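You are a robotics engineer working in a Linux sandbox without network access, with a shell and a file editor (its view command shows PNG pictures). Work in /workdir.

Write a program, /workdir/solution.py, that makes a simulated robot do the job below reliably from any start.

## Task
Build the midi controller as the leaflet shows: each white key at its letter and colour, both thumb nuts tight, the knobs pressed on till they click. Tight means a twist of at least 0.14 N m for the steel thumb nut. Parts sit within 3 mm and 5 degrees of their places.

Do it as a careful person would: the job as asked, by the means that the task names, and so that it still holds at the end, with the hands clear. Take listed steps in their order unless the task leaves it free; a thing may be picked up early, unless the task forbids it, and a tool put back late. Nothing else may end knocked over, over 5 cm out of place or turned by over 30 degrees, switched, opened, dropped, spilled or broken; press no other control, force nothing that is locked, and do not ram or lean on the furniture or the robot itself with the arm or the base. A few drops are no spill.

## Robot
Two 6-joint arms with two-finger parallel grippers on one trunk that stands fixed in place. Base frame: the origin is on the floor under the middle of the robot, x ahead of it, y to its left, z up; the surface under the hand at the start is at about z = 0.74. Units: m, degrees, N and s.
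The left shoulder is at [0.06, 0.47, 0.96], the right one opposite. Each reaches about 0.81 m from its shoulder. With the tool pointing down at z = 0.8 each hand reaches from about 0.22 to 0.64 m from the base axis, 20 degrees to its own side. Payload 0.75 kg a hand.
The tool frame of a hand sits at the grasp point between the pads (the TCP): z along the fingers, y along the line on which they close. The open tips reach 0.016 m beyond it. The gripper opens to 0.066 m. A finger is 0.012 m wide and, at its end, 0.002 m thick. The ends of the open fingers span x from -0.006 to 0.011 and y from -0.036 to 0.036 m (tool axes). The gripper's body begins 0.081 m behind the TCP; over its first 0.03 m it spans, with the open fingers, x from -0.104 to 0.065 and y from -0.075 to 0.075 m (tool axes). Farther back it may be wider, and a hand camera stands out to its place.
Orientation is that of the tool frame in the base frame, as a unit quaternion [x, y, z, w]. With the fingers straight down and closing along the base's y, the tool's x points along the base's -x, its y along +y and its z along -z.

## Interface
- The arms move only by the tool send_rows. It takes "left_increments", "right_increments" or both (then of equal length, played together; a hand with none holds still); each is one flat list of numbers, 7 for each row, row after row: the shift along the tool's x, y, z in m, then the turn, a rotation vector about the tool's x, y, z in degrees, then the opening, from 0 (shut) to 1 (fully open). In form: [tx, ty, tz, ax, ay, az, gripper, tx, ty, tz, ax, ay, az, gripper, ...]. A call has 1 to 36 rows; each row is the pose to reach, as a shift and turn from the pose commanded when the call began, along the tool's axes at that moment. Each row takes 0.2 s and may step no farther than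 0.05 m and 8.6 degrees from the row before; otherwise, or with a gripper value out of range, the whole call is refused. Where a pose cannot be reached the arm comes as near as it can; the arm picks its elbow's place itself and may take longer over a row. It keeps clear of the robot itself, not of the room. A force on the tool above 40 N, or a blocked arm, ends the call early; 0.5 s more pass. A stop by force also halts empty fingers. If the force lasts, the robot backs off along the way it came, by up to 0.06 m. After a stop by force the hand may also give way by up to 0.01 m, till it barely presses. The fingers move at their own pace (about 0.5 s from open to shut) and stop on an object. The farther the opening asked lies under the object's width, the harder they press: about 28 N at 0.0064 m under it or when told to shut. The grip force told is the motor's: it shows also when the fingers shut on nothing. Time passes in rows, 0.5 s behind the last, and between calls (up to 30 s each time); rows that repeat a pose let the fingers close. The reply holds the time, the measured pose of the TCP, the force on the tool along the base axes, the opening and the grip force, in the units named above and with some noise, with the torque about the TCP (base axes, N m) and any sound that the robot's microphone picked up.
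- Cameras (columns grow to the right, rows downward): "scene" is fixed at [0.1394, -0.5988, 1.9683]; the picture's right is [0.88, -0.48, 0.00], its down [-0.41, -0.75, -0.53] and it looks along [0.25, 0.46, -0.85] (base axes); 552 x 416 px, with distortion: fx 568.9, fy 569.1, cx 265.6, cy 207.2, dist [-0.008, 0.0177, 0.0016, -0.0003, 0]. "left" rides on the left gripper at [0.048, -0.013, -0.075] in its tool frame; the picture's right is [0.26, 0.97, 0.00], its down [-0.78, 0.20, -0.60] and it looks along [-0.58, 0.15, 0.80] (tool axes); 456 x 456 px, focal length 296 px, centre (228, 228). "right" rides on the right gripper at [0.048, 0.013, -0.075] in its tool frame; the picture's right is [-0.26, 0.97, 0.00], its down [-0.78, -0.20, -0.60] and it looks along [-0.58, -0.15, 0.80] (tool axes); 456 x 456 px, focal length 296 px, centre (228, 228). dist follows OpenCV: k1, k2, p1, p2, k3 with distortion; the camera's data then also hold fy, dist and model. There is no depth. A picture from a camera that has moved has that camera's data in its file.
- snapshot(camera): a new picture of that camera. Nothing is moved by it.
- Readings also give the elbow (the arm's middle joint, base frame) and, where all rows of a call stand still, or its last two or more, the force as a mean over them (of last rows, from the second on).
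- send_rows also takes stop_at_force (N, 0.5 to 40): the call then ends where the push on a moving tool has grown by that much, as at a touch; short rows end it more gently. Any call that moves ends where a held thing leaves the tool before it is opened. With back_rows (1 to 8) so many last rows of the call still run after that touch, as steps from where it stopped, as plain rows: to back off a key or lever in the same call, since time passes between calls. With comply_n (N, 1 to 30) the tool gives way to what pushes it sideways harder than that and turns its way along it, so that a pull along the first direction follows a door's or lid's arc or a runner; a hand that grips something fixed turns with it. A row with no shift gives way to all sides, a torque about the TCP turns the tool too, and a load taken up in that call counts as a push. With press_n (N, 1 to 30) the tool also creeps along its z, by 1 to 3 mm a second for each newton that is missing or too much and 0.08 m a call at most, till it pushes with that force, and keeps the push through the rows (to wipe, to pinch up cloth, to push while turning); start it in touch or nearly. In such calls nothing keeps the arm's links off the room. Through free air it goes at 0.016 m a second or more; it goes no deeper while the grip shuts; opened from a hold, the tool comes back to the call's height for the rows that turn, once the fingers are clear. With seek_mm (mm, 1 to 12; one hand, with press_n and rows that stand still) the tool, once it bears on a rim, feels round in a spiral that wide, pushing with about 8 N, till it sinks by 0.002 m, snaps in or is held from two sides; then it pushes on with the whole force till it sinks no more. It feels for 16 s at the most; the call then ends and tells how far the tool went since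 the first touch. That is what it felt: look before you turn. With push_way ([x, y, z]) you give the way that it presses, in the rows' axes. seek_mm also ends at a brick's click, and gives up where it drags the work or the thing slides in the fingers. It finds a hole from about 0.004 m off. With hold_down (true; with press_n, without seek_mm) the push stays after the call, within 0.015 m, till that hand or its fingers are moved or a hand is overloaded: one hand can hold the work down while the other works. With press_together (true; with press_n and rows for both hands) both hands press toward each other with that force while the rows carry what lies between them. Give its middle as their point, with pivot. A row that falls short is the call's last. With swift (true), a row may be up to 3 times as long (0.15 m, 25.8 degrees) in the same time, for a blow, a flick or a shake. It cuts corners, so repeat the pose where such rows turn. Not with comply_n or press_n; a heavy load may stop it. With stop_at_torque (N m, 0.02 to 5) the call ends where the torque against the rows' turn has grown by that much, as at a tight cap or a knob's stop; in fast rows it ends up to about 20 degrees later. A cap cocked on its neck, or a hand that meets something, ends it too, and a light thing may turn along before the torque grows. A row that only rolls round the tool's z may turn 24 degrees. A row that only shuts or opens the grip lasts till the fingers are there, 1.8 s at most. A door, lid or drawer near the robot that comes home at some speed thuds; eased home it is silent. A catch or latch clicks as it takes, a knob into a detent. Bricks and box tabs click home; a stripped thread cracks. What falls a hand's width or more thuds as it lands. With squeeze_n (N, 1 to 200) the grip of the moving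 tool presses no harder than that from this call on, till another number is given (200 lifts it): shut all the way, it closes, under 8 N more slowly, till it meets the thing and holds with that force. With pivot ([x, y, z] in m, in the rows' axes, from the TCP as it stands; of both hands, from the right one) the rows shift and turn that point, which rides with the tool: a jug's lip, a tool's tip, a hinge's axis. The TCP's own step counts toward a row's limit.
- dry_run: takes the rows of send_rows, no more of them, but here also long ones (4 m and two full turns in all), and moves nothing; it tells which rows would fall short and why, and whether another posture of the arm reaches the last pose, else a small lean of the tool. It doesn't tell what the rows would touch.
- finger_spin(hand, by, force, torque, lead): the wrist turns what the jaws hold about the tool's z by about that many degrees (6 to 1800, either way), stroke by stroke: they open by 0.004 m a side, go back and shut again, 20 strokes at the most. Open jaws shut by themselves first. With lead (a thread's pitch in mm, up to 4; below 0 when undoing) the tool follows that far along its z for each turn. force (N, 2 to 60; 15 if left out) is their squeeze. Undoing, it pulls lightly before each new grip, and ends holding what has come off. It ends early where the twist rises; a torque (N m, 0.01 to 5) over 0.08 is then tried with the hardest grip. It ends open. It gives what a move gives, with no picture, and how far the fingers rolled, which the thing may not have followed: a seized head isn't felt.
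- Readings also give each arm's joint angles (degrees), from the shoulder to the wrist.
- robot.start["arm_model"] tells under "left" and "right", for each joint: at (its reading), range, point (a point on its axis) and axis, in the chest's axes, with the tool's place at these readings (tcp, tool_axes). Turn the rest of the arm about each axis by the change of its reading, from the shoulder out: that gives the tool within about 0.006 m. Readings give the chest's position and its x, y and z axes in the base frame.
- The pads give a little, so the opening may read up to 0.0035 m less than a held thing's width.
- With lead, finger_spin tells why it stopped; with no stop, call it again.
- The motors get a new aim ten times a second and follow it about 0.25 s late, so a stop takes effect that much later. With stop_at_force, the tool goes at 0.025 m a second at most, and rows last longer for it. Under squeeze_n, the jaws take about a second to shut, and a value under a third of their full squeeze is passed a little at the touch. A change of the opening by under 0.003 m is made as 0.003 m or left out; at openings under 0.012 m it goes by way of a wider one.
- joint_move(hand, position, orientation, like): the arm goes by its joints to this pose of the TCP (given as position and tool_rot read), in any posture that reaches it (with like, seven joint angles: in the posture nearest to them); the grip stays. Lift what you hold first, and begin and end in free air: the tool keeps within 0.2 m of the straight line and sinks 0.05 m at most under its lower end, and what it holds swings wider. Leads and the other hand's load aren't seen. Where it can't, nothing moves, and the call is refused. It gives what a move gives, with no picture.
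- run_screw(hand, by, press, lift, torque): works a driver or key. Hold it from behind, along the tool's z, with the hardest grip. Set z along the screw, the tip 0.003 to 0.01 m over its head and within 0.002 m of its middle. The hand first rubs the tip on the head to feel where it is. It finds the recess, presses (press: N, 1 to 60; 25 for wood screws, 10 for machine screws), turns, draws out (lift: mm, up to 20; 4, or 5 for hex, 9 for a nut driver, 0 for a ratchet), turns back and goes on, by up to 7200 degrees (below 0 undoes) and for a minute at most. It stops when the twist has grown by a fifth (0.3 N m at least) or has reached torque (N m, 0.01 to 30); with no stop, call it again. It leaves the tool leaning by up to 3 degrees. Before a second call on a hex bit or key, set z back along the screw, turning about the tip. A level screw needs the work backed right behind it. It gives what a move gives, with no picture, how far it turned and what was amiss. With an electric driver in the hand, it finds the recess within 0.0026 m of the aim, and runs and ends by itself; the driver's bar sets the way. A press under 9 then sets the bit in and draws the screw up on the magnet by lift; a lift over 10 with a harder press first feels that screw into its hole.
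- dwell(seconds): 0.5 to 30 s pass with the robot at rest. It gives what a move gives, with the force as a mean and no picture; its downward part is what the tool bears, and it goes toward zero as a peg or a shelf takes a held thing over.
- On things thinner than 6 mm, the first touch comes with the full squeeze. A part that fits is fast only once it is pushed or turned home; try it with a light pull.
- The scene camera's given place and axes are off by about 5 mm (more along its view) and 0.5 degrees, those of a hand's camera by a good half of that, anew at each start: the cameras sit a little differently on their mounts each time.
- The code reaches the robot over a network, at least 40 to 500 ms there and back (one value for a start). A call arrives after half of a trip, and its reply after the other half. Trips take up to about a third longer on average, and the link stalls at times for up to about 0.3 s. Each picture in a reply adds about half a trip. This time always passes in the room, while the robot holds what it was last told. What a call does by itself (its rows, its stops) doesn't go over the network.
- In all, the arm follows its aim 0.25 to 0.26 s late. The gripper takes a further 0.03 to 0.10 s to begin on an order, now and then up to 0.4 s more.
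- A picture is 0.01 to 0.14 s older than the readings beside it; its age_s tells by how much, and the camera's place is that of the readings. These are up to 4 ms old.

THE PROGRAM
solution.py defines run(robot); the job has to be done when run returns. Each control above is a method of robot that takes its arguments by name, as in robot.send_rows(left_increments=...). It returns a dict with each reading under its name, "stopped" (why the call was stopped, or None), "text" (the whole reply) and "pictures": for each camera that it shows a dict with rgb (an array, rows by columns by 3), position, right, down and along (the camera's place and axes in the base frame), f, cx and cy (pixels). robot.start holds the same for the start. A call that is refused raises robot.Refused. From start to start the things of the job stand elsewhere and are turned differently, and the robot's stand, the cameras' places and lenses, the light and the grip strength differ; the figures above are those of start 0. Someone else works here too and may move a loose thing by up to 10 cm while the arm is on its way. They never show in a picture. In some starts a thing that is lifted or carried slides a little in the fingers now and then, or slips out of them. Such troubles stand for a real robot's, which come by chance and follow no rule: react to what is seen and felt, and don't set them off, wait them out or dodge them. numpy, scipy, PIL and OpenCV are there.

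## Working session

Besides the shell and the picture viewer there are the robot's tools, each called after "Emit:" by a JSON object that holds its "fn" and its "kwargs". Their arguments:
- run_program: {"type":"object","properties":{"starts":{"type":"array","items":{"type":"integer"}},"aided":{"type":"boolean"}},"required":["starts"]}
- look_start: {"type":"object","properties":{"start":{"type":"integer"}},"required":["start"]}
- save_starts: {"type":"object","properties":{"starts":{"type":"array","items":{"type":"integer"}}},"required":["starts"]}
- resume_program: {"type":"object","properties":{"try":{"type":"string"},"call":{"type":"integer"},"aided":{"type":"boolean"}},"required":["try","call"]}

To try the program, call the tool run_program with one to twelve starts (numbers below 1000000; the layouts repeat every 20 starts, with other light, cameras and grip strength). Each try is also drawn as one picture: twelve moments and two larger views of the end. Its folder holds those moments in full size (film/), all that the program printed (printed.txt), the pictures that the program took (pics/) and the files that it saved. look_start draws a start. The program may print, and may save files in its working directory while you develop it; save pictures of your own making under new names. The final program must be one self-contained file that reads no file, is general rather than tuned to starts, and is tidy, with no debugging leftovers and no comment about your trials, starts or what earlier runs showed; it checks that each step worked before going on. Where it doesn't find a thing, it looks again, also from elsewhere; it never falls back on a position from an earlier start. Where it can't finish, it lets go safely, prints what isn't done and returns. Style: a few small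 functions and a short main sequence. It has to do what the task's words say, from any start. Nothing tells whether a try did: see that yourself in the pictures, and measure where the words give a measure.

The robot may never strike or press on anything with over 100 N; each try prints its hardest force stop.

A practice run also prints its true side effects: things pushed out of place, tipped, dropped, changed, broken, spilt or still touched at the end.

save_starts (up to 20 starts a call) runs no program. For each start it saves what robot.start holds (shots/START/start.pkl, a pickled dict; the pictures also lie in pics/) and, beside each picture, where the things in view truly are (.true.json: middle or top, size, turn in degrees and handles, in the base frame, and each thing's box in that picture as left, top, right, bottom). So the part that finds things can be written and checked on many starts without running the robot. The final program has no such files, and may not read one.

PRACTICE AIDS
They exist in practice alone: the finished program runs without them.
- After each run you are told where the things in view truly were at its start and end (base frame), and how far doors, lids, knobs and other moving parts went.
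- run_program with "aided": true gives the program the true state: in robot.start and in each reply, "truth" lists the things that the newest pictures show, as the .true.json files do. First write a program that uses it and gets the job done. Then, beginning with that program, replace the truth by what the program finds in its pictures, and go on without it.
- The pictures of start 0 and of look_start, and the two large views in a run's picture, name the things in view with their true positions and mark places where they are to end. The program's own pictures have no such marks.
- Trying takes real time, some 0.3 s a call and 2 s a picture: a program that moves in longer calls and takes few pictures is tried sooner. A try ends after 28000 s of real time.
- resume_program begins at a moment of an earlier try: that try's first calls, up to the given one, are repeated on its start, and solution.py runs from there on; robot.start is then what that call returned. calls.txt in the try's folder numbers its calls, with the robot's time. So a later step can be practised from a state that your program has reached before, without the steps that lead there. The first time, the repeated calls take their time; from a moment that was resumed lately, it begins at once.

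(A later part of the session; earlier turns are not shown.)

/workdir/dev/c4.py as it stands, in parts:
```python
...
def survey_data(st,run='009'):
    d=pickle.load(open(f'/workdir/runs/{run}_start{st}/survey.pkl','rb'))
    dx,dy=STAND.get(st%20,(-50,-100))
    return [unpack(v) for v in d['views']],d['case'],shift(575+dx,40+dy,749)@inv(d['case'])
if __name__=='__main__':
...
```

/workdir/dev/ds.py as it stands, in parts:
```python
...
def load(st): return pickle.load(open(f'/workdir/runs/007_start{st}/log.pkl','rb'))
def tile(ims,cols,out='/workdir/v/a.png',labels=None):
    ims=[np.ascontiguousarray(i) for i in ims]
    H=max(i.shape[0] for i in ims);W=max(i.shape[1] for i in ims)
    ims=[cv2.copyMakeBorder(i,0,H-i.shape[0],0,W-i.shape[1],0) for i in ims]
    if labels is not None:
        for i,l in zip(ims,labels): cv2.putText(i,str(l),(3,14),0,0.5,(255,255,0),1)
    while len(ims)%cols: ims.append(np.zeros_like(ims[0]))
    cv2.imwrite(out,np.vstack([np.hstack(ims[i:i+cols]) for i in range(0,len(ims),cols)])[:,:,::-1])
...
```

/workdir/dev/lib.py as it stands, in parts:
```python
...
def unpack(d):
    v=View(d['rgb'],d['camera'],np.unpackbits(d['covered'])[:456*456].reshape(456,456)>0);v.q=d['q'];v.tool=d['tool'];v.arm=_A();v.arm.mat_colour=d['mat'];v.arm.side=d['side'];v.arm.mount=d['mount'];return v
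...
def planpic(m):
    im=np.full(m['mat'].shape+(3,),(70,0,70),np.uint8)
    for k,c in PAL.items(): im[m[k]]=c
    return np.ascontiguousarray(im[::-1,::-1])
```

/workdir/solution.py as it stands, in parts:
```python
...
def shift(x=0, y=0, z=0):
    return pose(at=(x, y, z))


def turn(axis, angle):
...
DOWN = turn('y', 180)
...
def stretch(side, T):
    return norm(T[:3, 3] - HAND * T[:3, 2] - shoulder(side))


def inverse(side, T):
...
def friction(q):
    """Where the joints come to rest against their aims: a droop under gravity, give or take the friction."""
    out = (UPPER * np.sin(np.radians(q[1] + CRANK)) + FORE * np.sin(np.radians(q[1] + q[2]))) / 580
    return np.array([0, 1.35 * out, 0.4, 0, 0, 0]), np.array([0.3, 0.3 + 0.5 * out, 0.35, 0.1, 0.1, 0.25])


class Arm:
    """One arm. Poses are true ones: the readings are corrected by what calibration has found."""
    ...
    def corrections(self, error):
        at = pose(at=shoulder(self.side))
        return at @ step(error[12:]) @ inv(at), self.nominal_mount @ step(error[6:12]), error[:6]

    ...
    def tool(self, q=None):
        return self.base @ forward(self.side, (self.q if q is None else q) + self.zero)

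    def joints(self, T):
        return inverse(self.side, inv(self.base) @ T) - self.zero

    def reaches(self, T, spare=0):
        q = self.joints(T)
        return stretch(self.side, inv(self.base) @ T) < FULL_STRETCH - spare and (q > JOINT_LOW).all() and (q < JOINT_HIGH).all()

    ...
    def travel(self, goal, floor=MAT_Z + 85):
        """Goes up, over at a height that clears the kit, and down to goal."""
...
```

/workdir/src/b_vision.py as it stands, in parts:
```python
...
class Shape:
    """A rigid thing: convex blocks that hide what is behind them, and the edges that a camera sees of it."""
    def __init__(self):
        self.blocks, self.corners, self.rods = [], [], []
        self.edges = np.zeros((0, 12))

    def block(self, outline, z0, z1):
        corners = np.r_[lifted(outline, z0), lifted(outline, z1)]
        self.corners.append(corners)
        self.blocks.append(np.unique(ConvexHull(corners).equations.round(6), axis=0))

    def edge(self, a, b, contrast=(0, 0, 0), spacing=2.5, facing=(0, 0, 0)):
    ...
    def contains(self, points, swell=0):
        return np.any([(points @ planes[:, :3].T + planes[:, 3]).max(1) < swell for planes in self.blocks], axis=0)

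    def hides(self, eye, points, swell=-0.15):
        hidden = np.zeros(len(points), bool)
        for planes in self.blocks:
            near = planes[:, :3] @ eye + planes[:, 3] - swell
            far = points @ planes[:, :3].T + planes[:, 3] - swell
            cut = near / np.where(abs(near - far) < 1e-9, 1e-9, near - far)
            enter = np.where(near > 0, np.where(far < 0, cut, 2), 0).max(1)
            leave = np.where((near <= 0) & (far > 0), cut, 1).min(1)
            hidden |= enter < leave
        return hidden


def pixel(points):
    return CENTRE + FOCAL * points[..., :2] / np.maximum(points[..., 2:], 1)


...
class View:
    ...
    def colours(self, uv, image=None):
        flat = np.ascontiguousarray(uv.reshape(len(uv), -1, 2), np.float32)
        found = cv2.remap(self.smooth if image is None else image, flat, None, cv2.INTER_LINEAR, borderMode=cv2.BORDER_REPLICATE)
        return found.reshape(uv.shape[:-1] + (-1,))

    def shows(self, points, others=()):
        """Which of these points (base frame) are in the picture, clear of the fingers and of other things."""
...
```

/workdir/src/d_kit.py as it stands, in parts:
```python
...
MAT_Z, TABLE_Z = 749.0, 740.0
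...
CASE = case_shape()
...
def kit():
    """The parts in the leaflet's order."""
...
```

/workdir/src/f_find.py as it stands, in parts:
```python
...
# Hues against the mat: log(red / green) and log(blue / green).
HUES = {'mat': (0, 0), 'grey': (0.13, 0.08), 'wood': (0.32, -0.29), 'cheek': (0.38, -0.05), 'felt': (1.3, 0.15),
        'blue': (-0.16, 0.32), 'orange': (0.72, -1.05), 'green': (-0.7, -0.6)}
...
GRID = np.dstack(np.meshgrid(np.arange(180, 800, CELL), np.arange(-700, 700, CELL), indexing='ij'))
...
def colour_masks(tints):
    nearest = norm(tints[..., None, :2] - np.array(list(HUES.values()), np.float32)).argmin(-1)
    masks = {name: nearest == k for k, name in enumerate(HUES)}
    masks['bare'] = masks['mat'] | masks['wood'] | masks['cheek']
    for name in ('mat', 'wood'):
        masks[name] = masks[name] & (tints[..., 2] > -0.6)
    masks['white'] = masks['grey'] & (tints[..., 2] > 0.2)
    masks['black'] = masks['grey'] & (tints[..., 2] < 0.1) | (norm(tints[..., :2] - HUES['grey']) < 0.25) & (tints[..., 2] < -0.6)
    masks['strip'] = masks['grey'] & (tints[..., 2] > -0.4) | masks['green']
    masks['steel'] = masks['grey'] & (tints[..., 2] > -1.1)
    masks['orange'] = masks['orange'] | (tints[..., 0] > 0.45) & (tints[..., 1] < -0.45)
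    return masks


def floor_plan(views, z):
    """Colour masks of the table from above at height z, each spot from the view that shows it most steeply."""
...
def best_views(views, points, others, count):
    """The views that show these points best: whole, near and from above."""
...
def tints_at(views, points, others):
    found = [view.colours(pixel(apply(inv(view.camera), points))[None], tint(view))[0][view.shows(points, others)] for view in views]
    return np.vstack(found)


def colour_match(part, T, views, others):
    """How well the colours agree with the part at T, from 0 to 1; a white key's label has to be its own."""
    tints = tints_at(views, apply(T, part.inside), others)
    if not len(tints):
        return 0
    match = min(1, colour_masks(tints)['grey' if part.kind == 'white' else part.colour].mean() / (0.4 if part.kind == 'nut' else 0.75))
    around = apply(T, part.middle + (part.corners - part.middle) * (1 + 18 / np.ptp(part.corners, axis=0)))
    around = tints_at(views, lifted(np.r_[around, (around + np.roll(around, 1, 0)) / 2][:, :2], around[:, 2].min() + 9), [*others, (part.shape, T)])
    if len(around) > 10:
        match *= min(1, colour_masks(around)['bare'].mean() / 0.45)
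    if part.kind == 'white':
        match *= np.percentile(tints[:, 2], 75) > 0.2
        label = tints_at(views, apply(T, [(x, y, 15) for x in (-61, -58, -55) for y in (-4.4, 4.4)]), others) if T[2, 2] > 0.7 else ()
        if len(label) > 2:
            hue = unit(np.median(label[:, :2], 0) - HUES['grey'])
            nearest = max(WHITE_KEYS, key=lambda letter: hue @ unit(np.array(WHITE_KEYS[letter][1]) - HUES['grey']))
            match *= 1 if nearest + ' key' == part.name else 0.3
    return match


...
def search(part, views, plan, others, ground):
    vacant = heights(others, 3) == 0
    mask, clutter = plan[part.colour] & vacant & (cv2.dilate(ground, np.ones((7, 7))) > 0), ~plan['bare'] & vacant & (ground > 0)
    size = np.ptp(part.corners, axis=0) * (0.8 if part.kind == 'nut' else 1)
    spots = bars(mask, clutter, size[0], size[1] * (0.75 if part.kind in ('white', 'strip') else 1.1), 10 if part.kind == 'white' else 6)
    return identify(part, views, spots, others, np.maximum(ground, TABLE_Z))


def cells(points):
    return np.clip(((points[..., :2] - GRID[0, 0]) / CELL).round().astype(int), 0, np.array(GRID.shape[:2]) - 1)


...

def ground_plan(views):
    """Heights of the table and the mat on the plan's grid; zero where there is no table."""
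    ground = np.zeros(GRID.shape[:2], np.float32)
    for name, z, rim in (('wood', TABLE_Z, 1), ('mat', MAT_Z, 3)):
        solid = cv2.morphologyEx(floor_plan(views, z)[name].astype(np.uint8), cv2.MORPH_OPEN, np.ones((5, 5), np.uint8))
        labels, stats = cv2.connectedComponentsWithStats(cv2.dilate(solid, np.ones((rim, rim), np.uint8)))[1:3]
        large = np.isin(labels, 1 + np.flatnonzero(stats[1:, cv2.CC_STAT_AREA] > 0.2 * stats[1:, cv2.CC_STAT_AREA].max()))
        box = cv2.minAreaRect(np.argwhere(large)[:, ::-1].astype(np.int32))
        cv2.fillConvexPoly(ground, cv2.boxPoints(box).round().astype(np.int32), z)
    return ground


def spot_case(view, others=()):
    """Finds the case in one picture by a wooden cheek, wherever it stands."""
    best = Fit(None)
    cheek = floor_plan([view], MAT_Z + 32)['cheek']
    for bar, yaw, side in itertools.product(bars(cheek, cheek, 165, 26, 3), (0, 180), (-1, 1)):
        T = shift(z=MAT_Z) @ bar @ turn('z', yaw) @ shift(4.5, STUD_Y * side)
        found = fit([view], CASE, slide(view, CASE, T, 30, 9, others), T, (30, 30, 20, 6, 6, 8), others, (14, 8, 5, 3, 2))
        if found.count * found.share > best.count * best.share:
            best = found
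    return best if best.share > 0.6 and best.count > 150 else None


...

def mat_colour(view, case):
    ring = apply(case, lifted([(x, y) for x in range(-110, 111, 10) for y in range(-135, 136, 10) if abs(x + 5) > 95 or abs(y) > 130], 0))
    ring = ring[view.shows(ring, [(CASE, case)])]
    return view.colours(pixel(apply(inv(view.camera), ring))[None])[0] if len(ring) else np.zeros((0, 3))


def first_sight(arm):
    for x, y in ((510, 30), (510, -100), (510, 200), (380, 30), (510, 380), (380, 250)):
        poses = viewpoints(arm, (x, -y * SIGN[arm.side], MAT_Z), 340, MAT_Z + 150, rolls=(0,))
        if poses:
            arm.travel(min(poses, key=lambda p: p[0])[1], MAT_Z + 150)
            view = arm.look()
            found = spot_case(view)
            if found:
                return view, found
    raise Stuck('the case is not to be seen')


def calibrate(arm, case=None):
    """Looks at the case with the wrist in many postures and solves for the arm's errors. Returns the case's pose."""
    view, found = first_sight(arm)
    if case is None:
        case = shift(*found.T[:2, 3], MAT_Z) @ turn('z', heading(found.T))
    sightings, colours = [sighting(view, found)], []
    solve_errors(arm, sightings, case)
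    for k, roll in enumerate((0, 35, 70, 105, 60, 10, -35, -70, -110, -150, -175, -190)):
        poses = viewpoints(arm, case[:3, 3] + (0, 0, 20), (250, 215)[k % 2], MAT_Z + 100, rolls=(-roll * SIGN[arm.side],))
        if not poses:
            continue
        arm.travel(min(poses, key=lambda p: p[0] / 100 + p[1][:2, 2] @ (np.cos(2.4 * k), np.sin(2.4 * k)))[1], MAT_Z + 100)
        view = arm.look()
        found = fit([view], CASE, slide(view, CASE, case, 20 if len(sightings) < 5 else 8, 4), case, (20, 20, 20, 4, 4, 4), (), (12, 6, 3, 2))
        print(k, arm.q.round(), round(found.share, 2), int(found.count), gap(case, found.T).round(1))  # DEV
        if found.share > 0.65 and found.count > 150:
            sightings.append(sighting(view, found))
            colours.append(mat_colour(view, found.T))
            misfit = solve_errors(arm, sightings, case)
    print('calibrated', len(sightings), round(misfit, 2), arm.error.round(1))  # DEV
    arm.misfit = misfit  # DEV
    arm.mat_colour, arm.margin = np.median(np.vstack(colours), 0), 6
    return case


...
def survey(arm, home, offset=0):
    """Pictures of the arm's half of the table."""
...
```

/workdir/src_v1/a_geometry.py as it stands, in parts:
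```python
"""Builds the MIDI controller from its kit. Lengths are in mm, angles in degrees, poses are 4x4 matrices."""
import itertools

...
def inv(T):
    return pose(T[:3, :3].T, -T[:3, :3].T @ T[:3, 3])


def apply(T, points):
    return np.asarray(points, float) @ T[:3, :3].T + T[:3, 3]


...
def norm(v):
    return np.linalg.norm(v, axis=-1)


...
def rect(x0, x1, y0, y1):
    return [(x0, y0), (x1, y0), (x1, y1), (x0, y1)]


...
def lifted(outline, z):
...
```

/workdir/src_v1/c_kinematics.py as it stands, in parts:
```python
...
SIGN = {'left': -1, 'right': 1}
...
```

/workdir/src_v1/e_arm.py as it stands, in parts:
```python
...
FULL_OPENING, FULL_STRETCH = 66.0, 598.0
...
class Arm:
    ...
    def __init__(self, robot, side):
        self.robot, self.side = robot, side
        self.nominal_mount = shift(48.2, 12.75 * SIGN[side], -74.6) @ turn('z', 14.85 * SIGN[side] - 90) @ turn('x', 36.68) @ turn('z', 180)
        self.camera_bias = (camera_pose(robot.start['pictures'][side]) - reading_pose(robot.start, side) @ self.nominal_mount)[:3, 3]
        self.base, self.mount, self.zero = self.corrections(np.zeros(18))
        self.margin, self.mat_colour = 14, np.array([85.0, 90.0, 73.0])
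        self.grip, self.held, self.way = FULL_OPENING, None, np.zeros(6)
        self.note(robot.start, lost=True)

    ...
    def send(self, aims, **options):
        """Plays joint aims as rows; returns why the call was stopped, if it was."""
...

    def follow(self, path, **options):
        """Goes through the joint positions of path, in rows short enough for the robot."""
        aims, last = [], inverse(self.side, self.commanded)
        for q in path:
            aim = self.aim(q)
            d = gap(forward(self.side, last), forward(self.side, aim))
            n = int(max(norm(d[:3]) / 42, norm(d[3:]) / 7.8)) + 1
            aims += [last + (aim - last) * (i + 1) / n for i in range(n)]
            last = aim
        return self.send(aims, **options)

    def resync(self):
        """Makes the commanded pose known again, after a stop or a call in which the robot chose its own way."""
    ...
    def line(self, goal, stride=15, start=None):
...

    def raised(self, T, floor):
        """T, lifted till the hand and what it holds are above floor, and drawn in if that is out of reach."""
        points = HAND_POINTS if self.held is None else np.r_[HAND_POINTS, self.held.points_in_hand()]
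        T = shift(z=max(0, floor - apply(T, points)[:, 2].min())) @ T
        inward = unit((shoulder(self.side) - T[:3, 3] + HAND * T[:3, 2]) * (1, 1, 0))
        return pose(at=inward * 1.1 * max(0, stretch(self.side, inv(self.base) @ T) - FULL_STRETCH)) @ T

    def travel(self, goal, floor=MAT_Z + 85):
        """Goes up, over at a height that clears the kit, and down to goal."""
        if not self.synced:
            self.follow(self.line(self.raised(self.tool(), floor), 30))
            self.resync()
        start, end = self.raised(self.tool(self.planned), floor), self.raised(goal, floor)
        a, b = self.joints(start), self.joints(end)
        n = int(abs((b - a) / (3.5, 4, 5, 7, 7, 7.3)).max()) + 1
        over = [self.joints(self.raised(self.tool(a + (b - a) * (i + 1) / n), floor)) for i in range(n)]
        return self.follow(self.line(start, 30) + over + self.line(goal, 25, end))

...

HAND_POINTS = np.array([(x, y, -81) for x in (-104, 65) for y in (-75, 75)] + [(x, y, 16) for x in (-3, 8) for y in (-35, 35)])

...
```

```bash
cd /workdir; python3 - <<'E'
s=open('src/f_find.py').read()
a=s.index("def ground_plan(");b=s.index("def spot_case(")
s=s[:a]+'''def ground_plan(views):
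    """Heights of the table and the mat on the plan's grid; zero where there is no table."""
    def solid(name, z):
        return cv2.morphologyEx(floor_plan(views, z)[name].astype(np.uint8), cv2.MORPH_OPEN, np.ones((5, 5), np.uint8))
    labels, stats = cv2.connectedComponentsWithStats(cv2.dilate(solid('mat', MAT_Z), np.ones((3, 3), np.uint8)))[1:3]
    large = np.isin(labels, 1 + np.flatnonzero(stats[1:, cv2.CC_STAT_AREA] > 0.2 * stats[1:, cv2.CC_STAT_AREA].max()))
    box = cv2.boxPoints(cv2.minAreaRect(np.argwhere(large)[:, ::-1].astype(np.int32))).round().astype(np.int32)
    mat = cv2.fillConvexPoly(np.zeros(large.shape, np.uint8), box, 1)
    table = cv2.morphologyEx(solid('wood', TABLE_Z) | mat, cv2.MORPH_CLOSE, np.ones((21, 21), np.uint8))
    return np.where(mat, MAT_Z, table * TABLE_Z).astype(np.float32)


'''+s[b:]
s=s.replace("cv2.dilate(ground, np.ones((7, 7))) > 0","cv2.dilate(ground, np.ones((25, 25) if part.kind == 'rail' else (5, 5))) > 0")
s=s.replace("('mat', 'wood'):\n        masks[name] = masks[name] & (tints[..., 2] > -0.6)","('mat', 'wood'):\n        masks[name] = masks[name] & (tints[..., 2] > -0.7)")
s=s.replace("    masks['steel'] =","    masks['table'] = (masks['wood'] | masks['cheek']) & (tints[..., 2] > -0.7)\n    masks['steel'] =").replace("solid('wood', TABLE_Z)","solid('table', TABLE_Z)")
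s=s.replace("    for name in ('mat', 'wood'):\n        masks[name] = masks[name] & (tints[..., 2] > -0.7)","    masks['mat'] = masks['mat'] & (tints[..., 2] > -0.7)")
s=s.replace("masks['black'] = masks['grey'] & (tints[..., 2] < 0.1) | (norm(tints[..., :2] - HUES['grey']) < 0.25) & (tints[..., 2] < -0.6)","masks['black'] = masks['grey'] & (tints[..., 2] < 0.1) | (tints[..., 2] < -0.85)")
a=s.index("def mat_colour(");b=s.index("def first_sight(")
s=s[:a]+'''def mat_colour(view, case):
    """The mat's colour: its brightness beside the case, and its hue as it follows from the case's grey hinge bed."""
    def median(points):
        return np.median(view.colours(pixel(apply(inv(view.camera) @ case, points))[None])[0][view.shows(apply(case, points))], axis=0)
    ring = median(lifted([(x, y) for x in range(-115, 111, 10) for y in range(-135, 136, 10) if abs(x + 5) > 95 or abs(y) > 130], 0))
    bed = (median(lifted([(54, y) for y in range(-85, 86, 2)], 19.4)) + 4) / np.exp([HUES['grey'][0], 0, HUES['grey'][1]])
    return bed / bed.mean() * (ring.mean() + 4) - 4


'''+s[b:]
s=s.replace("'grey': (0.13, 0.08)","'grey': (0.12, 0.11)").replace("np.median(np.vstack(colours), 0)","np.nanmedian(colours, 0)")
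open('src/f_find.py','w').write(s)
s=open('dev/c4.py').read()
s=s.replace("    return [unpack(v) for v in d['views']],","    V=[unpack(v) for v in d['views']]\n    for side in SIGN:\n        W=[v for v in V if v.arm.side==side];m=np.nanmedian([mat_colour(v,d['case']) for v in W if v.shows(apply(d['case'],[(54,0,19.4)]))[0]],0)\n        for v in W: v.arm.mat_colour=m/m.mean()*v.arm.mat_colour.mean()\n    return V,")
open('dev/c4.py','w').write(s)
E
cd dev;(OMP_NUM_THREADS=1 python3 c4.py "[0,1,2,3,4,6]" ../v/a.png > /tmp/o1 &  OMP_NUM_THREADS=1 python3 c4.py "[7,8,13,14,15,18]" ../v/b.png > /tmp/o2; wait); cat /tmp/o1 /tmp/o2
```

```text
0 30s  co73 st83/t22<741,34,740> C 95 D 99 E 90 F 97 G 97 A 97 B 95 hi86/t20 C#81 D#83 F#83 G#77 A#72 le115<407,-150,757> ri107 or107<453,-249,757> gr106<449,-290,757>
1 31s  co77 st76/t28<735,141,740> C 98 D 98 E 86 F 94 G 95 A 97 B 98 hi91/t5 C#83 D#94 F#81 G#75 A#75 le118<317,-176,757> ri106 or108<407,-238,757> gr105<338,-294,758>
2 43s  co75 st66/t30<659,-79,741> C 98 D 99 E 87 F 87/t6 G 94 A 97 B 99 hi97/t5 C#75 D#76 F#79/t8 G#75 A#67 le118<287,-309,758> ri59/t92<693,137,747> or113<282,-349,758> gr102<332,-457,757>
3 47s  co70 st77/t26<697,-223,741> C 97 D 98 E 91 F 89 G 98 A 94 B 98 hi96 C#77!(5,0,black key) D#76 F#73 G#67 A#64/t4 le92<356,-253,757> ri90 or101<344,-289,757> gr109<525,-486,749>
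4 43s  co76 st77/t14<746,43,742> C 95 D 97 E 83 F 91/t6 G 96 A 94 B 97 hi67/t145<782,-214,744> C#75 D#84 F#67 G#81 A#67/t6<499,-292,760> le100<453,-221,757> ri94 or116<393,-272,758> gr107<549,-327,756>
6 33s  co67/t16 st83/t21<754,46,741> C 95 D 97 E 86 F 95/t5 G 97 A 96 B 97 hi81 C#85 D#85 F#81 G#74 A#69 le102 ri62/t89<755,-261,749> or107<440,-293,757> gr111<369,-345,758>
7 31s  co80 st74/t28<689,-121,743> C 97 D 98 E 86 F 93/t5 G 97 A 96 B 98 hi90/t6 C#88 D#83 F#87 G#78 A#75 le101<375,-277,756> ri100 or104<391,-333,757> gr114<523,-448,747>
8 38s  co68/t20 st78/t30<690,13,741> C 96 D 97 E 85 F 92/t8 G 96 A 96 B 91 hi90/t5!(2,0,high c key) C#82 D#78!(4,0,black key) F#73 G#71 A#69 le102<376,-278,757> ri48/t89<718,-314,749> or103<306,-317,748> gr95/t87<406,-429,749>
13 35s  co72 st78/t26<727,-1,736> C 97/t5 D 98 E 91!(4,0,e key) F 92!(4,0,f key) G 94!(4,0,g key) A 97 B 91 hi89!(5,0,high c key) C#85 D#85 F#82 G#80 A#80 le106 ri104<395,-292,757> or98/t90<298,-328,750> gr97/t11<393,-423,747>
14 42s  co73 st75/t28<728,105,733> C 97 D 98 E 90 F 97!(6,0,f key) G 77 A 97 B 98 hi73 C#85/t4 D#88 F#81 G#73 A#62 le115<316,-189,757> ri107 or111<328,-234,757> gr97/t94<396,-336,749>
15 42s  co76 st70/t23<683,108,743> C 96 D 97 E 83 F 86 G 90 A 96 B 97 hi93/t5!(1,0,high c key) C#82 D#93 F#77 G#77 A#60/t13<404,-258,756> le106 ri32/t87<666,-8,751> or114<273,-331,757> gr108<314,-353,757>
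18 40s  co70 st72/t18<719,-141,742> C 93 D 99 E 90 F 98 G 98 A 97 B 96 hi90/t5 C#83 D#76 F#75 G#69 A#55/t94 le96 ri66/t91<732,188,750> or107<402,-315,757> gr106<413,-405,757>
```

```bash
cd /workdir; python3 - <<'E'
s=open('src/f_find.py').read()
s=s.replace("""    mask, clutter = plan[part.colour] & vacant & (cv2.dilate(ground, np.ones((25, 25) if part.kind == 'rail' else (5, 5))) > 0), ~plan['bare'] & vacant & (ground > 0)
""","""    floor = (ground == 0) & plan['black']
    mask, clutter = plan[part.colour] & vacant & ~floor, ~plan['bare'] & vacant & ~floor
""")
s=s.replace("""    if part.kind == 'white':
        match *= np.perc""","""    if part.kind == 'strip':
        board = tints_at(views, apply(T, [(x, y, 2) for x in range(-85, 86, 10) for y in (-8.7, 8.7)]), others)
        match *= len(board) and np.mean(board[:, 0] < -0.15) > 0.3
    if part.kind == 'white':
        match *= np.perc""")
open('src/f_find.py','w').write(s)
E
cd dev; cat > c8.py <<'E'
from c4 import *
ims=[];lab=[]
for st in (2,6,8,15,18):
    V,case,toT=survey_data(st);plan=floor_plan(V,MAT_Z+10);g=ground_plan(V);im=planpic(plan)
    im[plan['black'][::-1,::-1]]=(0,0,160);im[(plan['steel']&~plan['white']&~plan['black'])[::-1,::-1]]=(150,150,150)
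    cv2.drawContours(im,cv2.findContours((g==TABLE_Z)[::-1,::-1].astype(np.uint8),cv2.RETR_LIST,1)[0],-1,(0,255,255),1)
    p=apply(case,(-215,-200,0));i,j=np.array(GRID.shape[:2])-1-cells(p)
    im=cv2.copyMakeBorder(im,80,80,80,80,0);ims.append(cv2.resize(im[i+50:i+110,j+20:j+140],None,fx=5,fy=5,interpolation=0))
    for v in best_views(V,p+np.zeros((3,3)),(),2):
        u,w=pixel(apply(inv(v.camera),p)).astype(int);ims.append(cv2.resize(cv2.copyMakeBorder(gam(v.rgb),50,50,100,100,0)[w:w+100,u:u+200],None,fx=3,fy=3,interpolation=cv2.INTER_CUBIC))
tile(ims,3)
E
python3 c8.py
```

```text
(no output)
```

View /workdir/v/a.png

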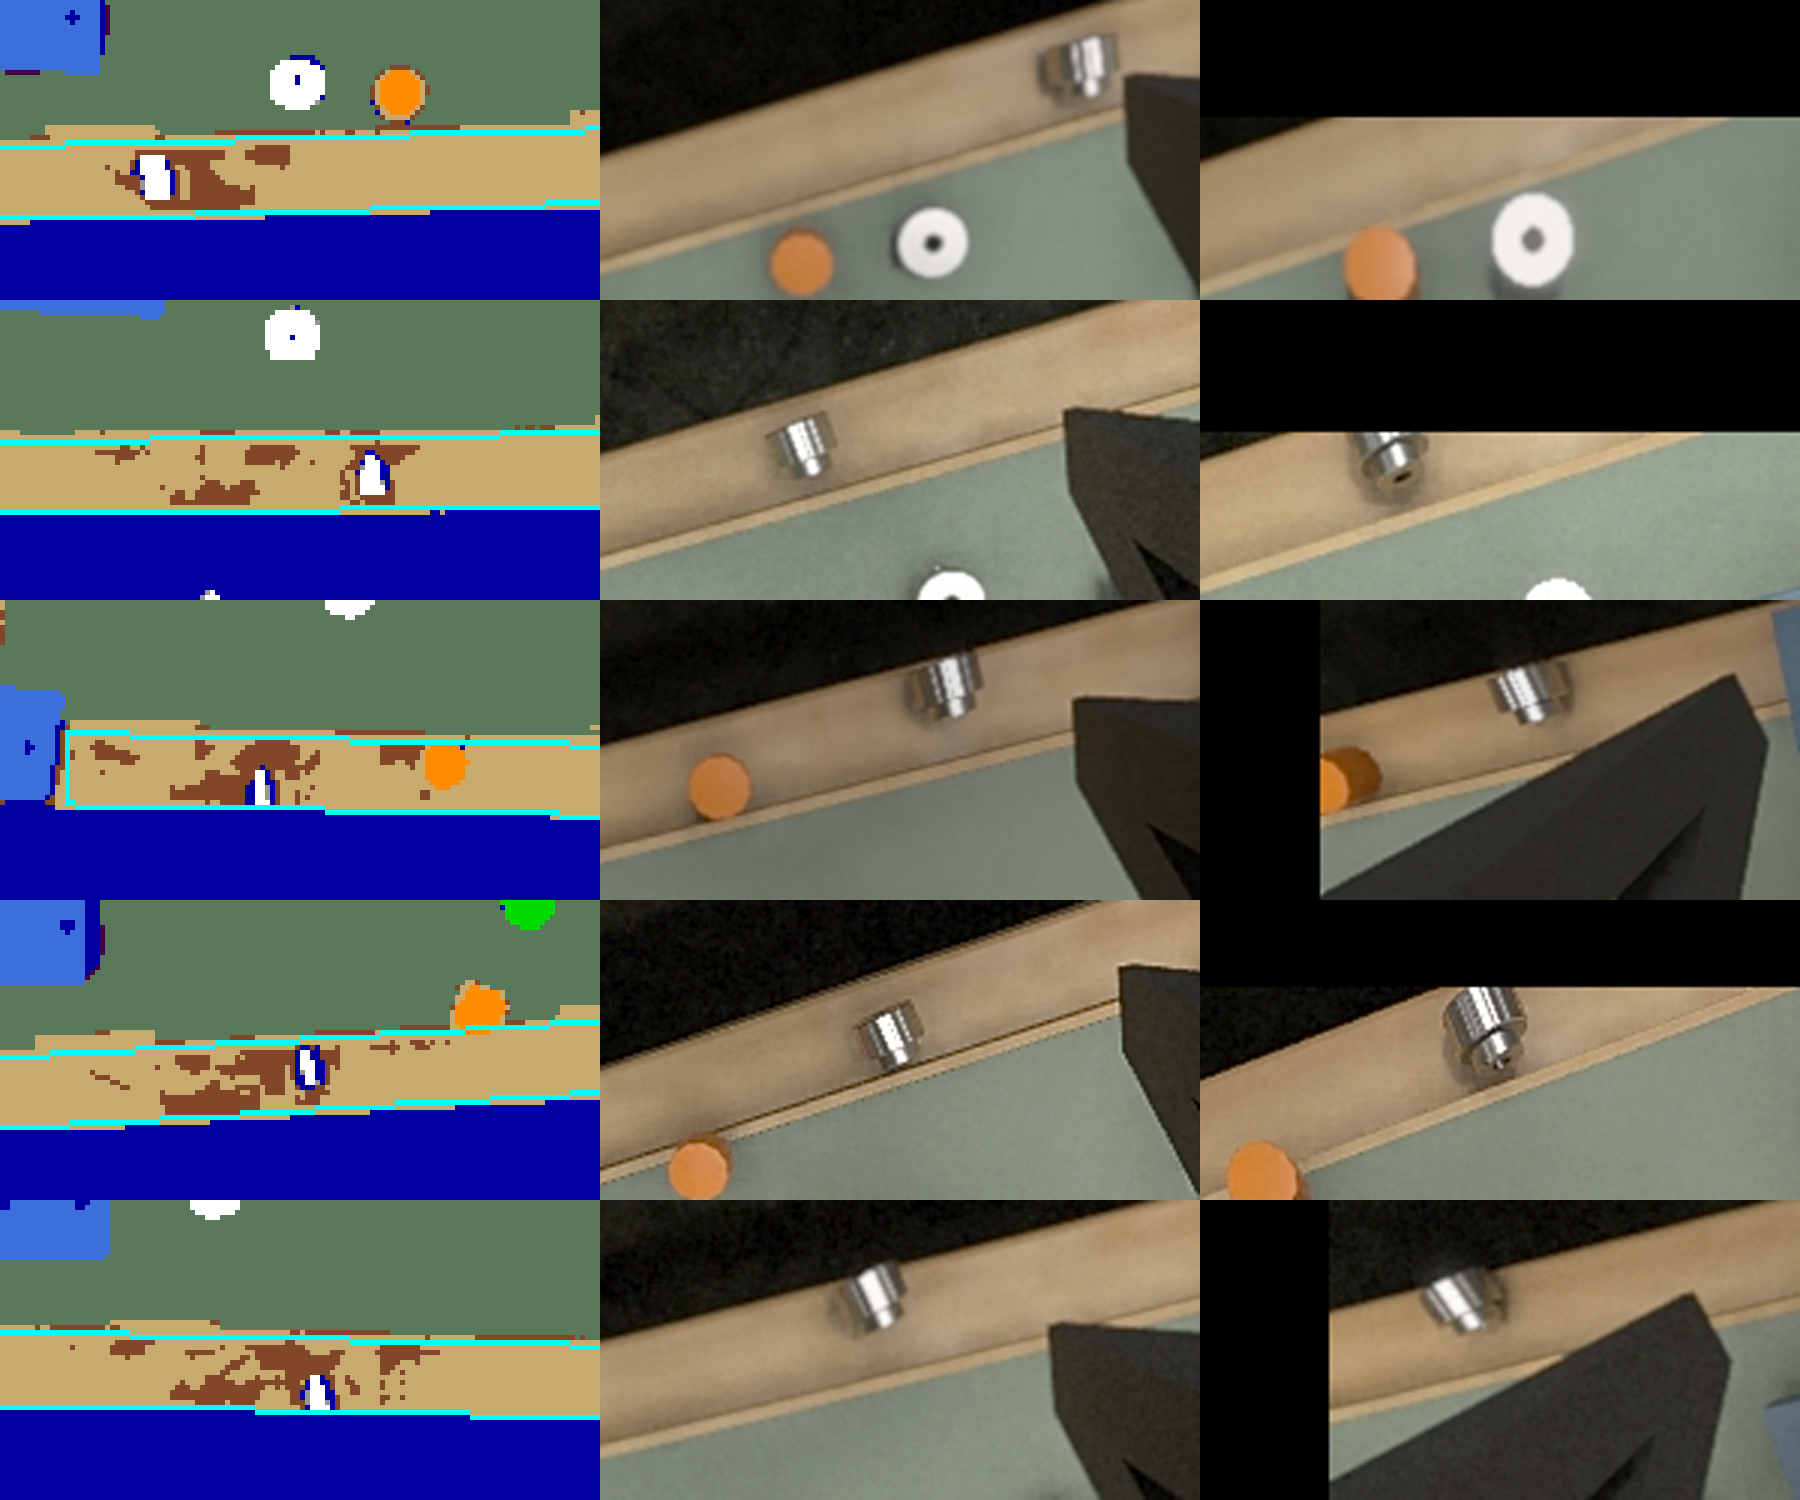

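```bash
cd /workdir; python3 - <<'E'
s=open('src/b_vision.py').read()
s=s.replace('''        self.edges = np.zeros((0, 12))

    def block(self, outline, z0, z1):
        corners = np.r_[lifted(outline, z0), lifted(outline, z1)]
        self.corners.append(corners)
        self.blocks.append(np.unique(ConvexHull(corners).equations.round(6), axis=0))
''','''        self.edges, self.skin = np.zeros((0, 12)), np.zeros((0, 3))

    def hull(self, corners):
        hull = ConvexHull(corners)
        self.corners.append(hull.points)
        self.blocks.append(np.unique(hull.equations.round(6), axis=0))
        pairs = {tuple(sorted(pair)) for face in hull.simplices for pair in itertools.combinations(face, 2)}
        lines = [np.linspace(a, b, 2 + int(norm(b - a) / 8)) for a, b in hull.points[np.array(list(pairs))]]
        self.skin = np.unique(np.vstack([self.skin, *lines]), axis=0)

    def block(self, outline, z0, z1):
        self.hull(np.r_[lifted(outline, z0), lifted(outline, z1)])
''')
s=s.replace('''    def hides(self''','''    def touches(self, other, T, margin):
        """Whether the other shape, standing at T in this one's frame, comes within margin."""
        for a, points in ((self, apply(T, other.skin)), (other, apply(inv(T), self.skin))):
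            points = points[((points > a.skin.min(0) - margin) & (points < a.skin.max(0) + margin)).all(1)]
            if len(points) and a.contains(points, margin).any():
                return True
        return False

    def hides(self''')
open('src/b_vision.py','w').write(s)

s=open('src/e_arm.py').read()
s=s.replace('''    def follow(self, path, **options):
        """Goes through the joint positions of path, in rows short enough for the robot."""
''','''    def follow(self, path, rest=0, **options):
        """Goes through the joint positions of path, in rows short enough for the robot, and stands for rest rows."""
''')
s=s.replace("        return self.send(aims, **options)\n\n    def resync","        return self.send(aims + [last] * rest, **options)\n\n    def set_grip(self, opening):\n        self.grip = min(opening, FULL_OPENING)\n        self.follow([], rest=3)\n\n    def resync")
s=s.replace("over + self.line(goal, 25, end))","over + self.line(goal, 25, end), rest=2)")
s=s.replace("self.held.points_in_hand()]","apply(self.in_hand, self.held.corners)]")
s=s.replace("self.grip, self.held, self.way = FULL_OPENING, None, np.zeros(6)","self.grip, self.held, self.in_hand, self.way = FULL_OPENING, None, None, np.zeros(6)")
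s=s.replace('''HAND_POINTS = ''','''@functools.cache
def hand_shape(opening):
    s = Shape()
    for side in (-1, 1):
        def slab(x0, x1, thickness, z):
            return lifted(rect(x0, x1, side * opening / 2, side * (opening / 2 + thickness)), z)
        s.hull(np.r_[slab(-2.8, 7.5, 2, 16.5), slab(-24, 20.6, 28, -45)])
        s.hull(np.r_[slab(-24, 28, 28, -45), slab(-32, 32, 42, -81)])
    s.block(rect(-104, 65, -75, 75), -111, -81)
    return s


HAND_POINTS = ''')
open('src/e_arm.py','w').write(s)
s=open('src/a_geometry.py').read()
s=s.replace("import itertools","import functools\nimport itertools")
open('src/a_geometry.py','w').write(s)
E
cat > dev/devtools.py <<'E'
import pickle,time,base64,zlib
np.set_printoptions(suppress=True,precision=2,linewidth=170)
def pack(v): return dict(rgb=v.rgb.astype(np.uint8),camera=v.camera,covered=np.packbits(v.covered),q=v.q,tool=v.tool,side=v.arm.side,mat=v.arm.mat_colour,mount=v.arm.mount)
def save(name,x): pickle.dump(x,open(name+'.pkl','wb'))
E
cat > dev/state.py <<'E'
# builds a resume state from a 009 survey
from c4 import *
import base64,zlib
st=int(sys.argv[1]);V,case,toT=survey_data(st);d=pickle.load(open(f'/workdir/runs/009_start{st}/survey.pkl','rb'))
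plan=floor_plan(V,MAT_Z+10);ground=ground_plan(V);P=kit();others=[(CASE,case)];Ts={}
for p in sorted(P,key=lambda p:-np.ptp(p.corners,axis=0)[0]):
    f=search(p,V,plan,others,ground);Ts[p.name]=f.T;others.append((p.shape,f.T));print(p.name,round(f.score,2),apply(toT@f.T,p.middle).round(),end='; ')
S=dict(case=case,err=d['err'],bias=d['bias'],mat=[[v for v in V if v.arm.side==s][0].arm.mat_colour for s in SIGN],T=Ts,ground=ground,toT=toT)
open(f'/workdir/dev/state{st}.py','w').write("STATE=pickle.loads(zlib.decompress(base64.b64decode(%r)))\n"%base64.b64encode(zlib.compress(pickle.dumps(S))))
E
cd dev; (OMP_NUM_THREADS=1 python3 state.py 1 & OMP_NUM_THREADS=1 python3 state.py 2; wait); tail -1 ../runs/009_start1/calls.txt; tail -1 ../runs/009_start2/calls.txt
```

```text
control rail 0.77 [367.  40. 769.]; contact strip 0.74 [ 451. -201.  762.]; C key 0.98 [567. 303. 756.]; D key 0.98 [402. 251. 756.]; E key 0.86 [568. 199. 755.]; F key 0.94 [390. 469. 747.]; G key 0.95 [402. 199. 756.]; A key 0.97 [567. 251. 756.]; B key 0.98 [379. 291. 756.]; high C key 0.91 [594. 417. 752.]; C# key 0.94 [ 434. -401.  753.]; D# key 0.83 [ 566. -203.  761.]; F# key 0.81 [ 567. -162.  760.]; G# key 0.75 [ 566. -244.  761.]; A# key 0.75 [ 566. -120.  761.]; left thumb nut 1.18 [ 317. -176.  757.]; right thumb nut 1.06 [ 377. -113.  757.]; orange knob 1.08 [ 407. -238.  757.]; green knob 1.05 [ 338. -294.  758.]; control rail 0.75 [ 318. -110.  769.]; contact strip 0.62 [ 400. -350.  762.]; C key 0.98 [518. 154. 756.]; D key 0.99 [353. 101. 756.]; E key 0.87 [518.  50. 756.]; F key 0.87 [289. 254. 754.]; G key 0.94 [352.  49. 756.]; A key 0.97 [518. 101. 756.]; B key 0.99 [353. 154. 756.]; high C key 0.97 [485. 274. 753.]; C# key 0.79 [ 531. -484.  757.]; D# key 0.75 [ 516. -311.  762.];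 F# key 0.76 [ 546. -271.  763.]; G# key 0.75 [ 515. -352.  763.]; A# key 0.67 [ 516. -393.  762.]; left thumb nut 1.18 [ 287. -309.  758.]; right thumb nut 0.72 [ 250. -253.  746.]; orange knob 1.13 [ 282. -349.  758.]; green knob 1.02 [ 332. -457.  757.]; 102 178.5 s send_rows
95 178.8 s send_rows
```

```bash
cd /workdir; cat > src/g_bench.py <<'E'
# ---------------------------------------------------------------- what is known of the table


class Bench:
    def __init__(self, robot):
        self.robot, self.arms, self.parts = robot, [Arm(robot, side) for side in SIGN], kit()
        self.case = self.home = self.ground = None

    def others(self, part=None):
        """The case and all parts that stand somewhere, but for this one."""
        skip = [part] + [arm.held for arm in self.arms]
        return [(CASE, self.case)] + [(p.shape, self.case @ p.seat if p.seated else p.T)
                                      for p in self.parts if p not in skip and (p.seated or p.T is not None)]

    def fits(self, shape, T, part=None, margin=1.5):
        """Whether the shape at T stays clear of the ground and of everything but part."""
        skin = apply(T, shape.skin)
        return ((skin[:, 2] > self.ground[tuple(cells(skin).T)] + min(margin, 1.5)).all()
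                and not any(shape.touches(other, inv(T) @ at, margin) for other, at in self.others(part)))


def grip_pose(tips, pitch, flip):
    """The tool in a part's frame: fingers closing along y, pitched toward +x, their lowest corners at the height of tips."""
    return shift(*tips) @ shift(z=5 * abs(np.sin(np.radians(pitch)))) @ turn('y', -pitch) @ turn('z', 180 * flip) @ DOWN @ shift(-2.4, 0, -16.5)


E
cat > dev/res.py <<'E'
def restored(robot):
    st=dict(robot.start);st['pictures']={s:dict(right=[1,0,0],down=[0,1,0],along=[0,0,1],position=[0,0,0]) for s in SIGN}
    class R:
        start=st;log=[]
        def __getattr__(s,n):
            def f(**k):
                r=getattr(robot,n)(**k);R.log.append((n,k,{a:b for a,b in r.items() if a not in('pictures','truth')}));return r
            return f
    b=Bench(R());b.case=b.home=STATE['case'];b.ground=STATE['ground']
    for a,e,bias,m in zip(b.arms,STATE['err'],STATE['bias'],STATE['mat']):
        a.base,a.mount,a.zero=a.corrections(e);a.camera_bias=bias;a.mat_colour=m;a.margin=6
    for p in b.parts: p.T=STATE['T'][p.name]
    b.part={p.name:p for p in b.parts}
    return b
E
cat > dev/mkr.sh <<'E'
#!/bin/bash
# usage: mkr.sh start main.py
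cd /workdir; cat src/[a-y]_*.py dev/devtools.py dev/state$1.py dev/res.py "$2" > solution.py; python3 -m py_compile solution.py
E
chmod +x dev/mkr.sh
cat > dev/x1.py <<'E'
def run(robot):
    b=restored(robot);L,R=b.arms;LOG=[]
    for y,x,p in ((82,0,25),(35,-45,25),(-35,-50,30),(82,0,0)):
        G=b.case@shift(x,y,70)@grip_pose((0,0,0),p,1)
        if not L.reaches(G): continue
        L.travel(shift(z=25)@G);L.follow(L.line(G,5),rest=2)
        goal=L.joints(G);aim=inverse('left',L.commanded);pt=apply(inv(G),apply(b.case,(59.5,y,55)));print('goal',goal,round(stretch('left',inv(L.base)@G)))
        way=L.way.copy()
        for k in range(7):
            e=goal-L.q;print(k,apply(L.tool(),pt)-apply(G,pt),'e',e,'aim-q',aim-L.q)
            LOG.append((goal,aim.copy(),L.q.copy()))
            if k in(0,6): L.send([aim]*3);print('  ',apply(L.tool(),pt)-apply(G,pt));e=goal-L.q
            act=abs(e)>np.array([.025,.03,.04,.08,.08,.15])
            aim=aim+act*(e+(np.sign(e)-way)*0.7*friction(goal)[1]);way=np.where(act,np.sign(e),way)
            L.send([aim]*3)
    save('log',(LOG,b.robot.log))
E
dev/mkr.sh 1 dev/x1.py
```

```text
(no output)
```

Emit:
{"fn": "resume_program", "kwargs": {"try": "009_start1", "call": 102}}

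```text
start 1: the program ran to its end; ended at 250 s after 48 calls; force stops 0; side effects: none; picture: runs/010_start1/film.png
truly, at the start (base frame, m): contact strip middle [0.45, -0.2, 0.762], turned -90.0 degrees; low c key middle [0.567, 0.303, 0.756], turned -90.0 degrees; black key middle [0.565, -0.12, 0.761], turned -90.0 degrees; d key middle [0.402, 0.251, 0.756], turned -90.0 degrees; black key middle [0.565, -0.161, 0.761], turned -90.0 degrees; e key middle [0.567, 0.199, 0.756], turned -90.0 degrees; f key middle [0.39, 0.469, 0.747], turned -53.0 degrees; black key middle [0.565, -0.202, 0.761], turned -90.0 degrees; g key middle [0.402, 0.199, 0.756], turned -90.0 degrees; black key middle [0.565, -0.243, 0.761], turned -90.0 degrees; a key middle [0.567, 0.251, 0.756], turned -90.0 degrees; black key middle [0.433, -0.4, 0.752], turned 167.0 degrees; b key middle [0.379, 0.291, 0.756], turned -89.0 degrees; high c key middle [0.593, 0.417, 0.753], turned 50.0 degrees; control rail middle [0.367, 0.04, 0.768], turned -90.0 degrees; steel thumb nut middle [0.377, -0.112, 0.757], turned 138.0 degrees
truly, at the end (base frame, m): contact strip middle [0.45, -0.2, 0.762], turned -90.0 degrees; low c key middle [0.567, 0.303, 0.756], turned -90.0 degrees; d key middle [0.402, 0.251, 0.756], turned -90.0 degrees; black key middle [0.565, -0.161, 0.761], turned -90.0 degrees; e key middle [0.567, 0.199, 0.756], turned -90.0 degrees; f key middle [0.39, 0.469, 0.747], turned -53.0 degrees; black key middle [0.565, -0.202, 0.761], turned -90.0 degrees; g key middle [0.402, 0.199, 0.756], turned -90.0 degrees; black key middle [0.565, -0.243, 0.761], turned -90.0 degrees; a key middle [0.567, 0.251, 0.756], turned -90.0 degrees; black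 key middle [0.433, -0.4, 0.752], turned 167.0 degrees; b key middle [0.379, 0.291, 0.756], turned -89.0 degrees; high c key middle [0.593, 0.417, 0.753], turned 50.0 degrees; control rail middle [0.367, 0.04, 0.768], turned -90.0 degrees; steel thumb nut middle [0.377, -0.112, 0.757], turned 138.0 degrees; steel thumb nut middle [0.316, -0.175, 0.757], turned 57.0 degrees
26.68   48.06 -115.84] 511
0 [-0.07  0.83 -1.45] e [-0.   -0.24  0.24 -0.03 -0.32 -0.09] aim-q [ 0.3  -0.68  0.19 -0.13 -0.42  0.16]
   [-0.27  0.95 -1.73]
1 [-1.21 -0.28 -3.76] e [-0.02 -0.23 -0.19 -0.16  0.28  0.14] aim-q [-0.19 -2.    0.06 -0.26 -0.25 -0.12]
2 [-0.64  1.27 -3.31] e [-0.04 -0.3  -0.04  0.2  -0.15  0.01] aim-q [-0.21 -2.3  -0.47 -0.07 -0.26 -0.25]
3 [0.11 0.01 0.32] e [-0.03  0.02 -0.04  0.19 -0.02  0.05] aim-q [-0.24 -2.28 -0.52  0.26 -0.42 -0.2 ]
4 [ 0.2  -2.52  3.33] e [ 0.04  0.38 -0.09 -0.38  0.4   0.3 ] aim-q [-0.2  -1.91 -0.61 -0.12  0.    0.05]
5 [ 1.12 -0.72  4.63] e [ 0.    0.43 -0.15  0.25  0.22 -0.19] aim-q [ 0.22 -0.45 -0.76 -0.01  0.36  0.21]
6 [-1.51  2.23 -2.53] e [ 0.01 -0.16  0.14 -0.36 -0.59 -0.06] aim-q [ 0.23 -0.61 -0.61 -0.23 -0.23 -0.2 ]
   [-1.51  1.81 -2.54]
goal [  57.79   50.35   58.71  -31.25   55.48 -110.3 ] 554
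0 [-1.55  0.7  -2.33] e [ 0.01  0.05 -0.28 -0.29 -0.04  0.37] aim-q [ 0.31 -0.46 -0.33 -0.39 -0.14  0.62]
   [-1.65  0.71 -2.63]
1 [-0.48  0.63 -1.91] e [ 0.01 -0.06 -0.19 -0.01  0.1  -0.04] aim-q [ 0.31 -0.53 -1.05 -0.39 -0.    0.54]
2 [0.57 0.2  1.48] e [ 0.01  0.08  0.03  0.12 -0.05 -0.1 ] aim-q [ 0.31 -1.53 -1.02 -0.25  0.09  0.48]
3 [0.45 0.82 1.38] e [ 0.02 -0.04  0.35 -0.05 -0.43 -0.1 ] aim-q [ 0.32 -0.48 -0.69 -0.16 -0.29  0.47]
4 [-0.38 -0.93 -0.55] e [-0.02 -0.09  0.16 -0.22  0.07 -0.13] aim-q [ 0.28 -1.66 -0.04 -0.34 -0.36  0.45]
5 [-0.57 -1.02 -1.3 ] e [-0.02  0.09 -0.43 -0.02  0.63 -0.23] aim-q [ 0.28 -1.58 -0.48 -0.49  0.19  0.35]
6 [ 0.24  1.62 -0.73] e [-0.05 -0.19  0.14  0.33 -0.36 -0.21] aim-q [ 0.25 -0.68 -0.83 -0.15 -0.03 -0.21]
   [ 0.24  1.41 -0.73]
goal [  37.82   54.15   45.83   -1.23   77.99 -143.76] 578
0 [ 1.6   3.45 -2.28] e [ 0.32 -0.06 -0.32  0.07  0.26  0.09] aim-q [ 0.02 -0.6  -0.37  0.17  0.16 -0.16]
   [ 1.5   3.62 -2.68]
1 [-0.31 -0.88 -1.09] e [ 0.   -0.02 -0.17 -0.2   0.27  0.17] aim-q [ 0.42 -1.78 -1.    0.06  0.53 -0.08]
2 [-1.04  0.68 -1.4 ] e [-0.01 -0.13  0.03  0.03 -0.28  0.12] aim-q [ 0.4  -1.89 -0.97 -0.05  0.25  0.4 ]
3 [ 0.92 -1.28 -0.08] e [-0.01 -0.13  0.19 -0.06  0.2   0.14] aim-q [ 0.4  -2.02 -0.81 -0.14  0.31  0.41]
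4 [-1.9   1.24 -0.2 ] e [-0.03  0.07 -0.1   0.05 -0.51  0.1 ] aim-q [ 0.38 -1.94 -0.42 -0.02 -0.06  0.38]
5 [ 1.65 -1.18  2.24] e [-0.01  0.06  0.23  0.08  0.16  0.11] aim-q [-0.05 -0.77 -0.68  0.   -0.04  0.38]
6 [-0.2   0.36 -0.18] e [-0.02 -0.07  0.1   0.08 -0.16 -0.13] aim-q [-0.06 -0.84 -0.09  0.01 -0.06  0.14]
   [-0.4   0.64 -0.48]
```

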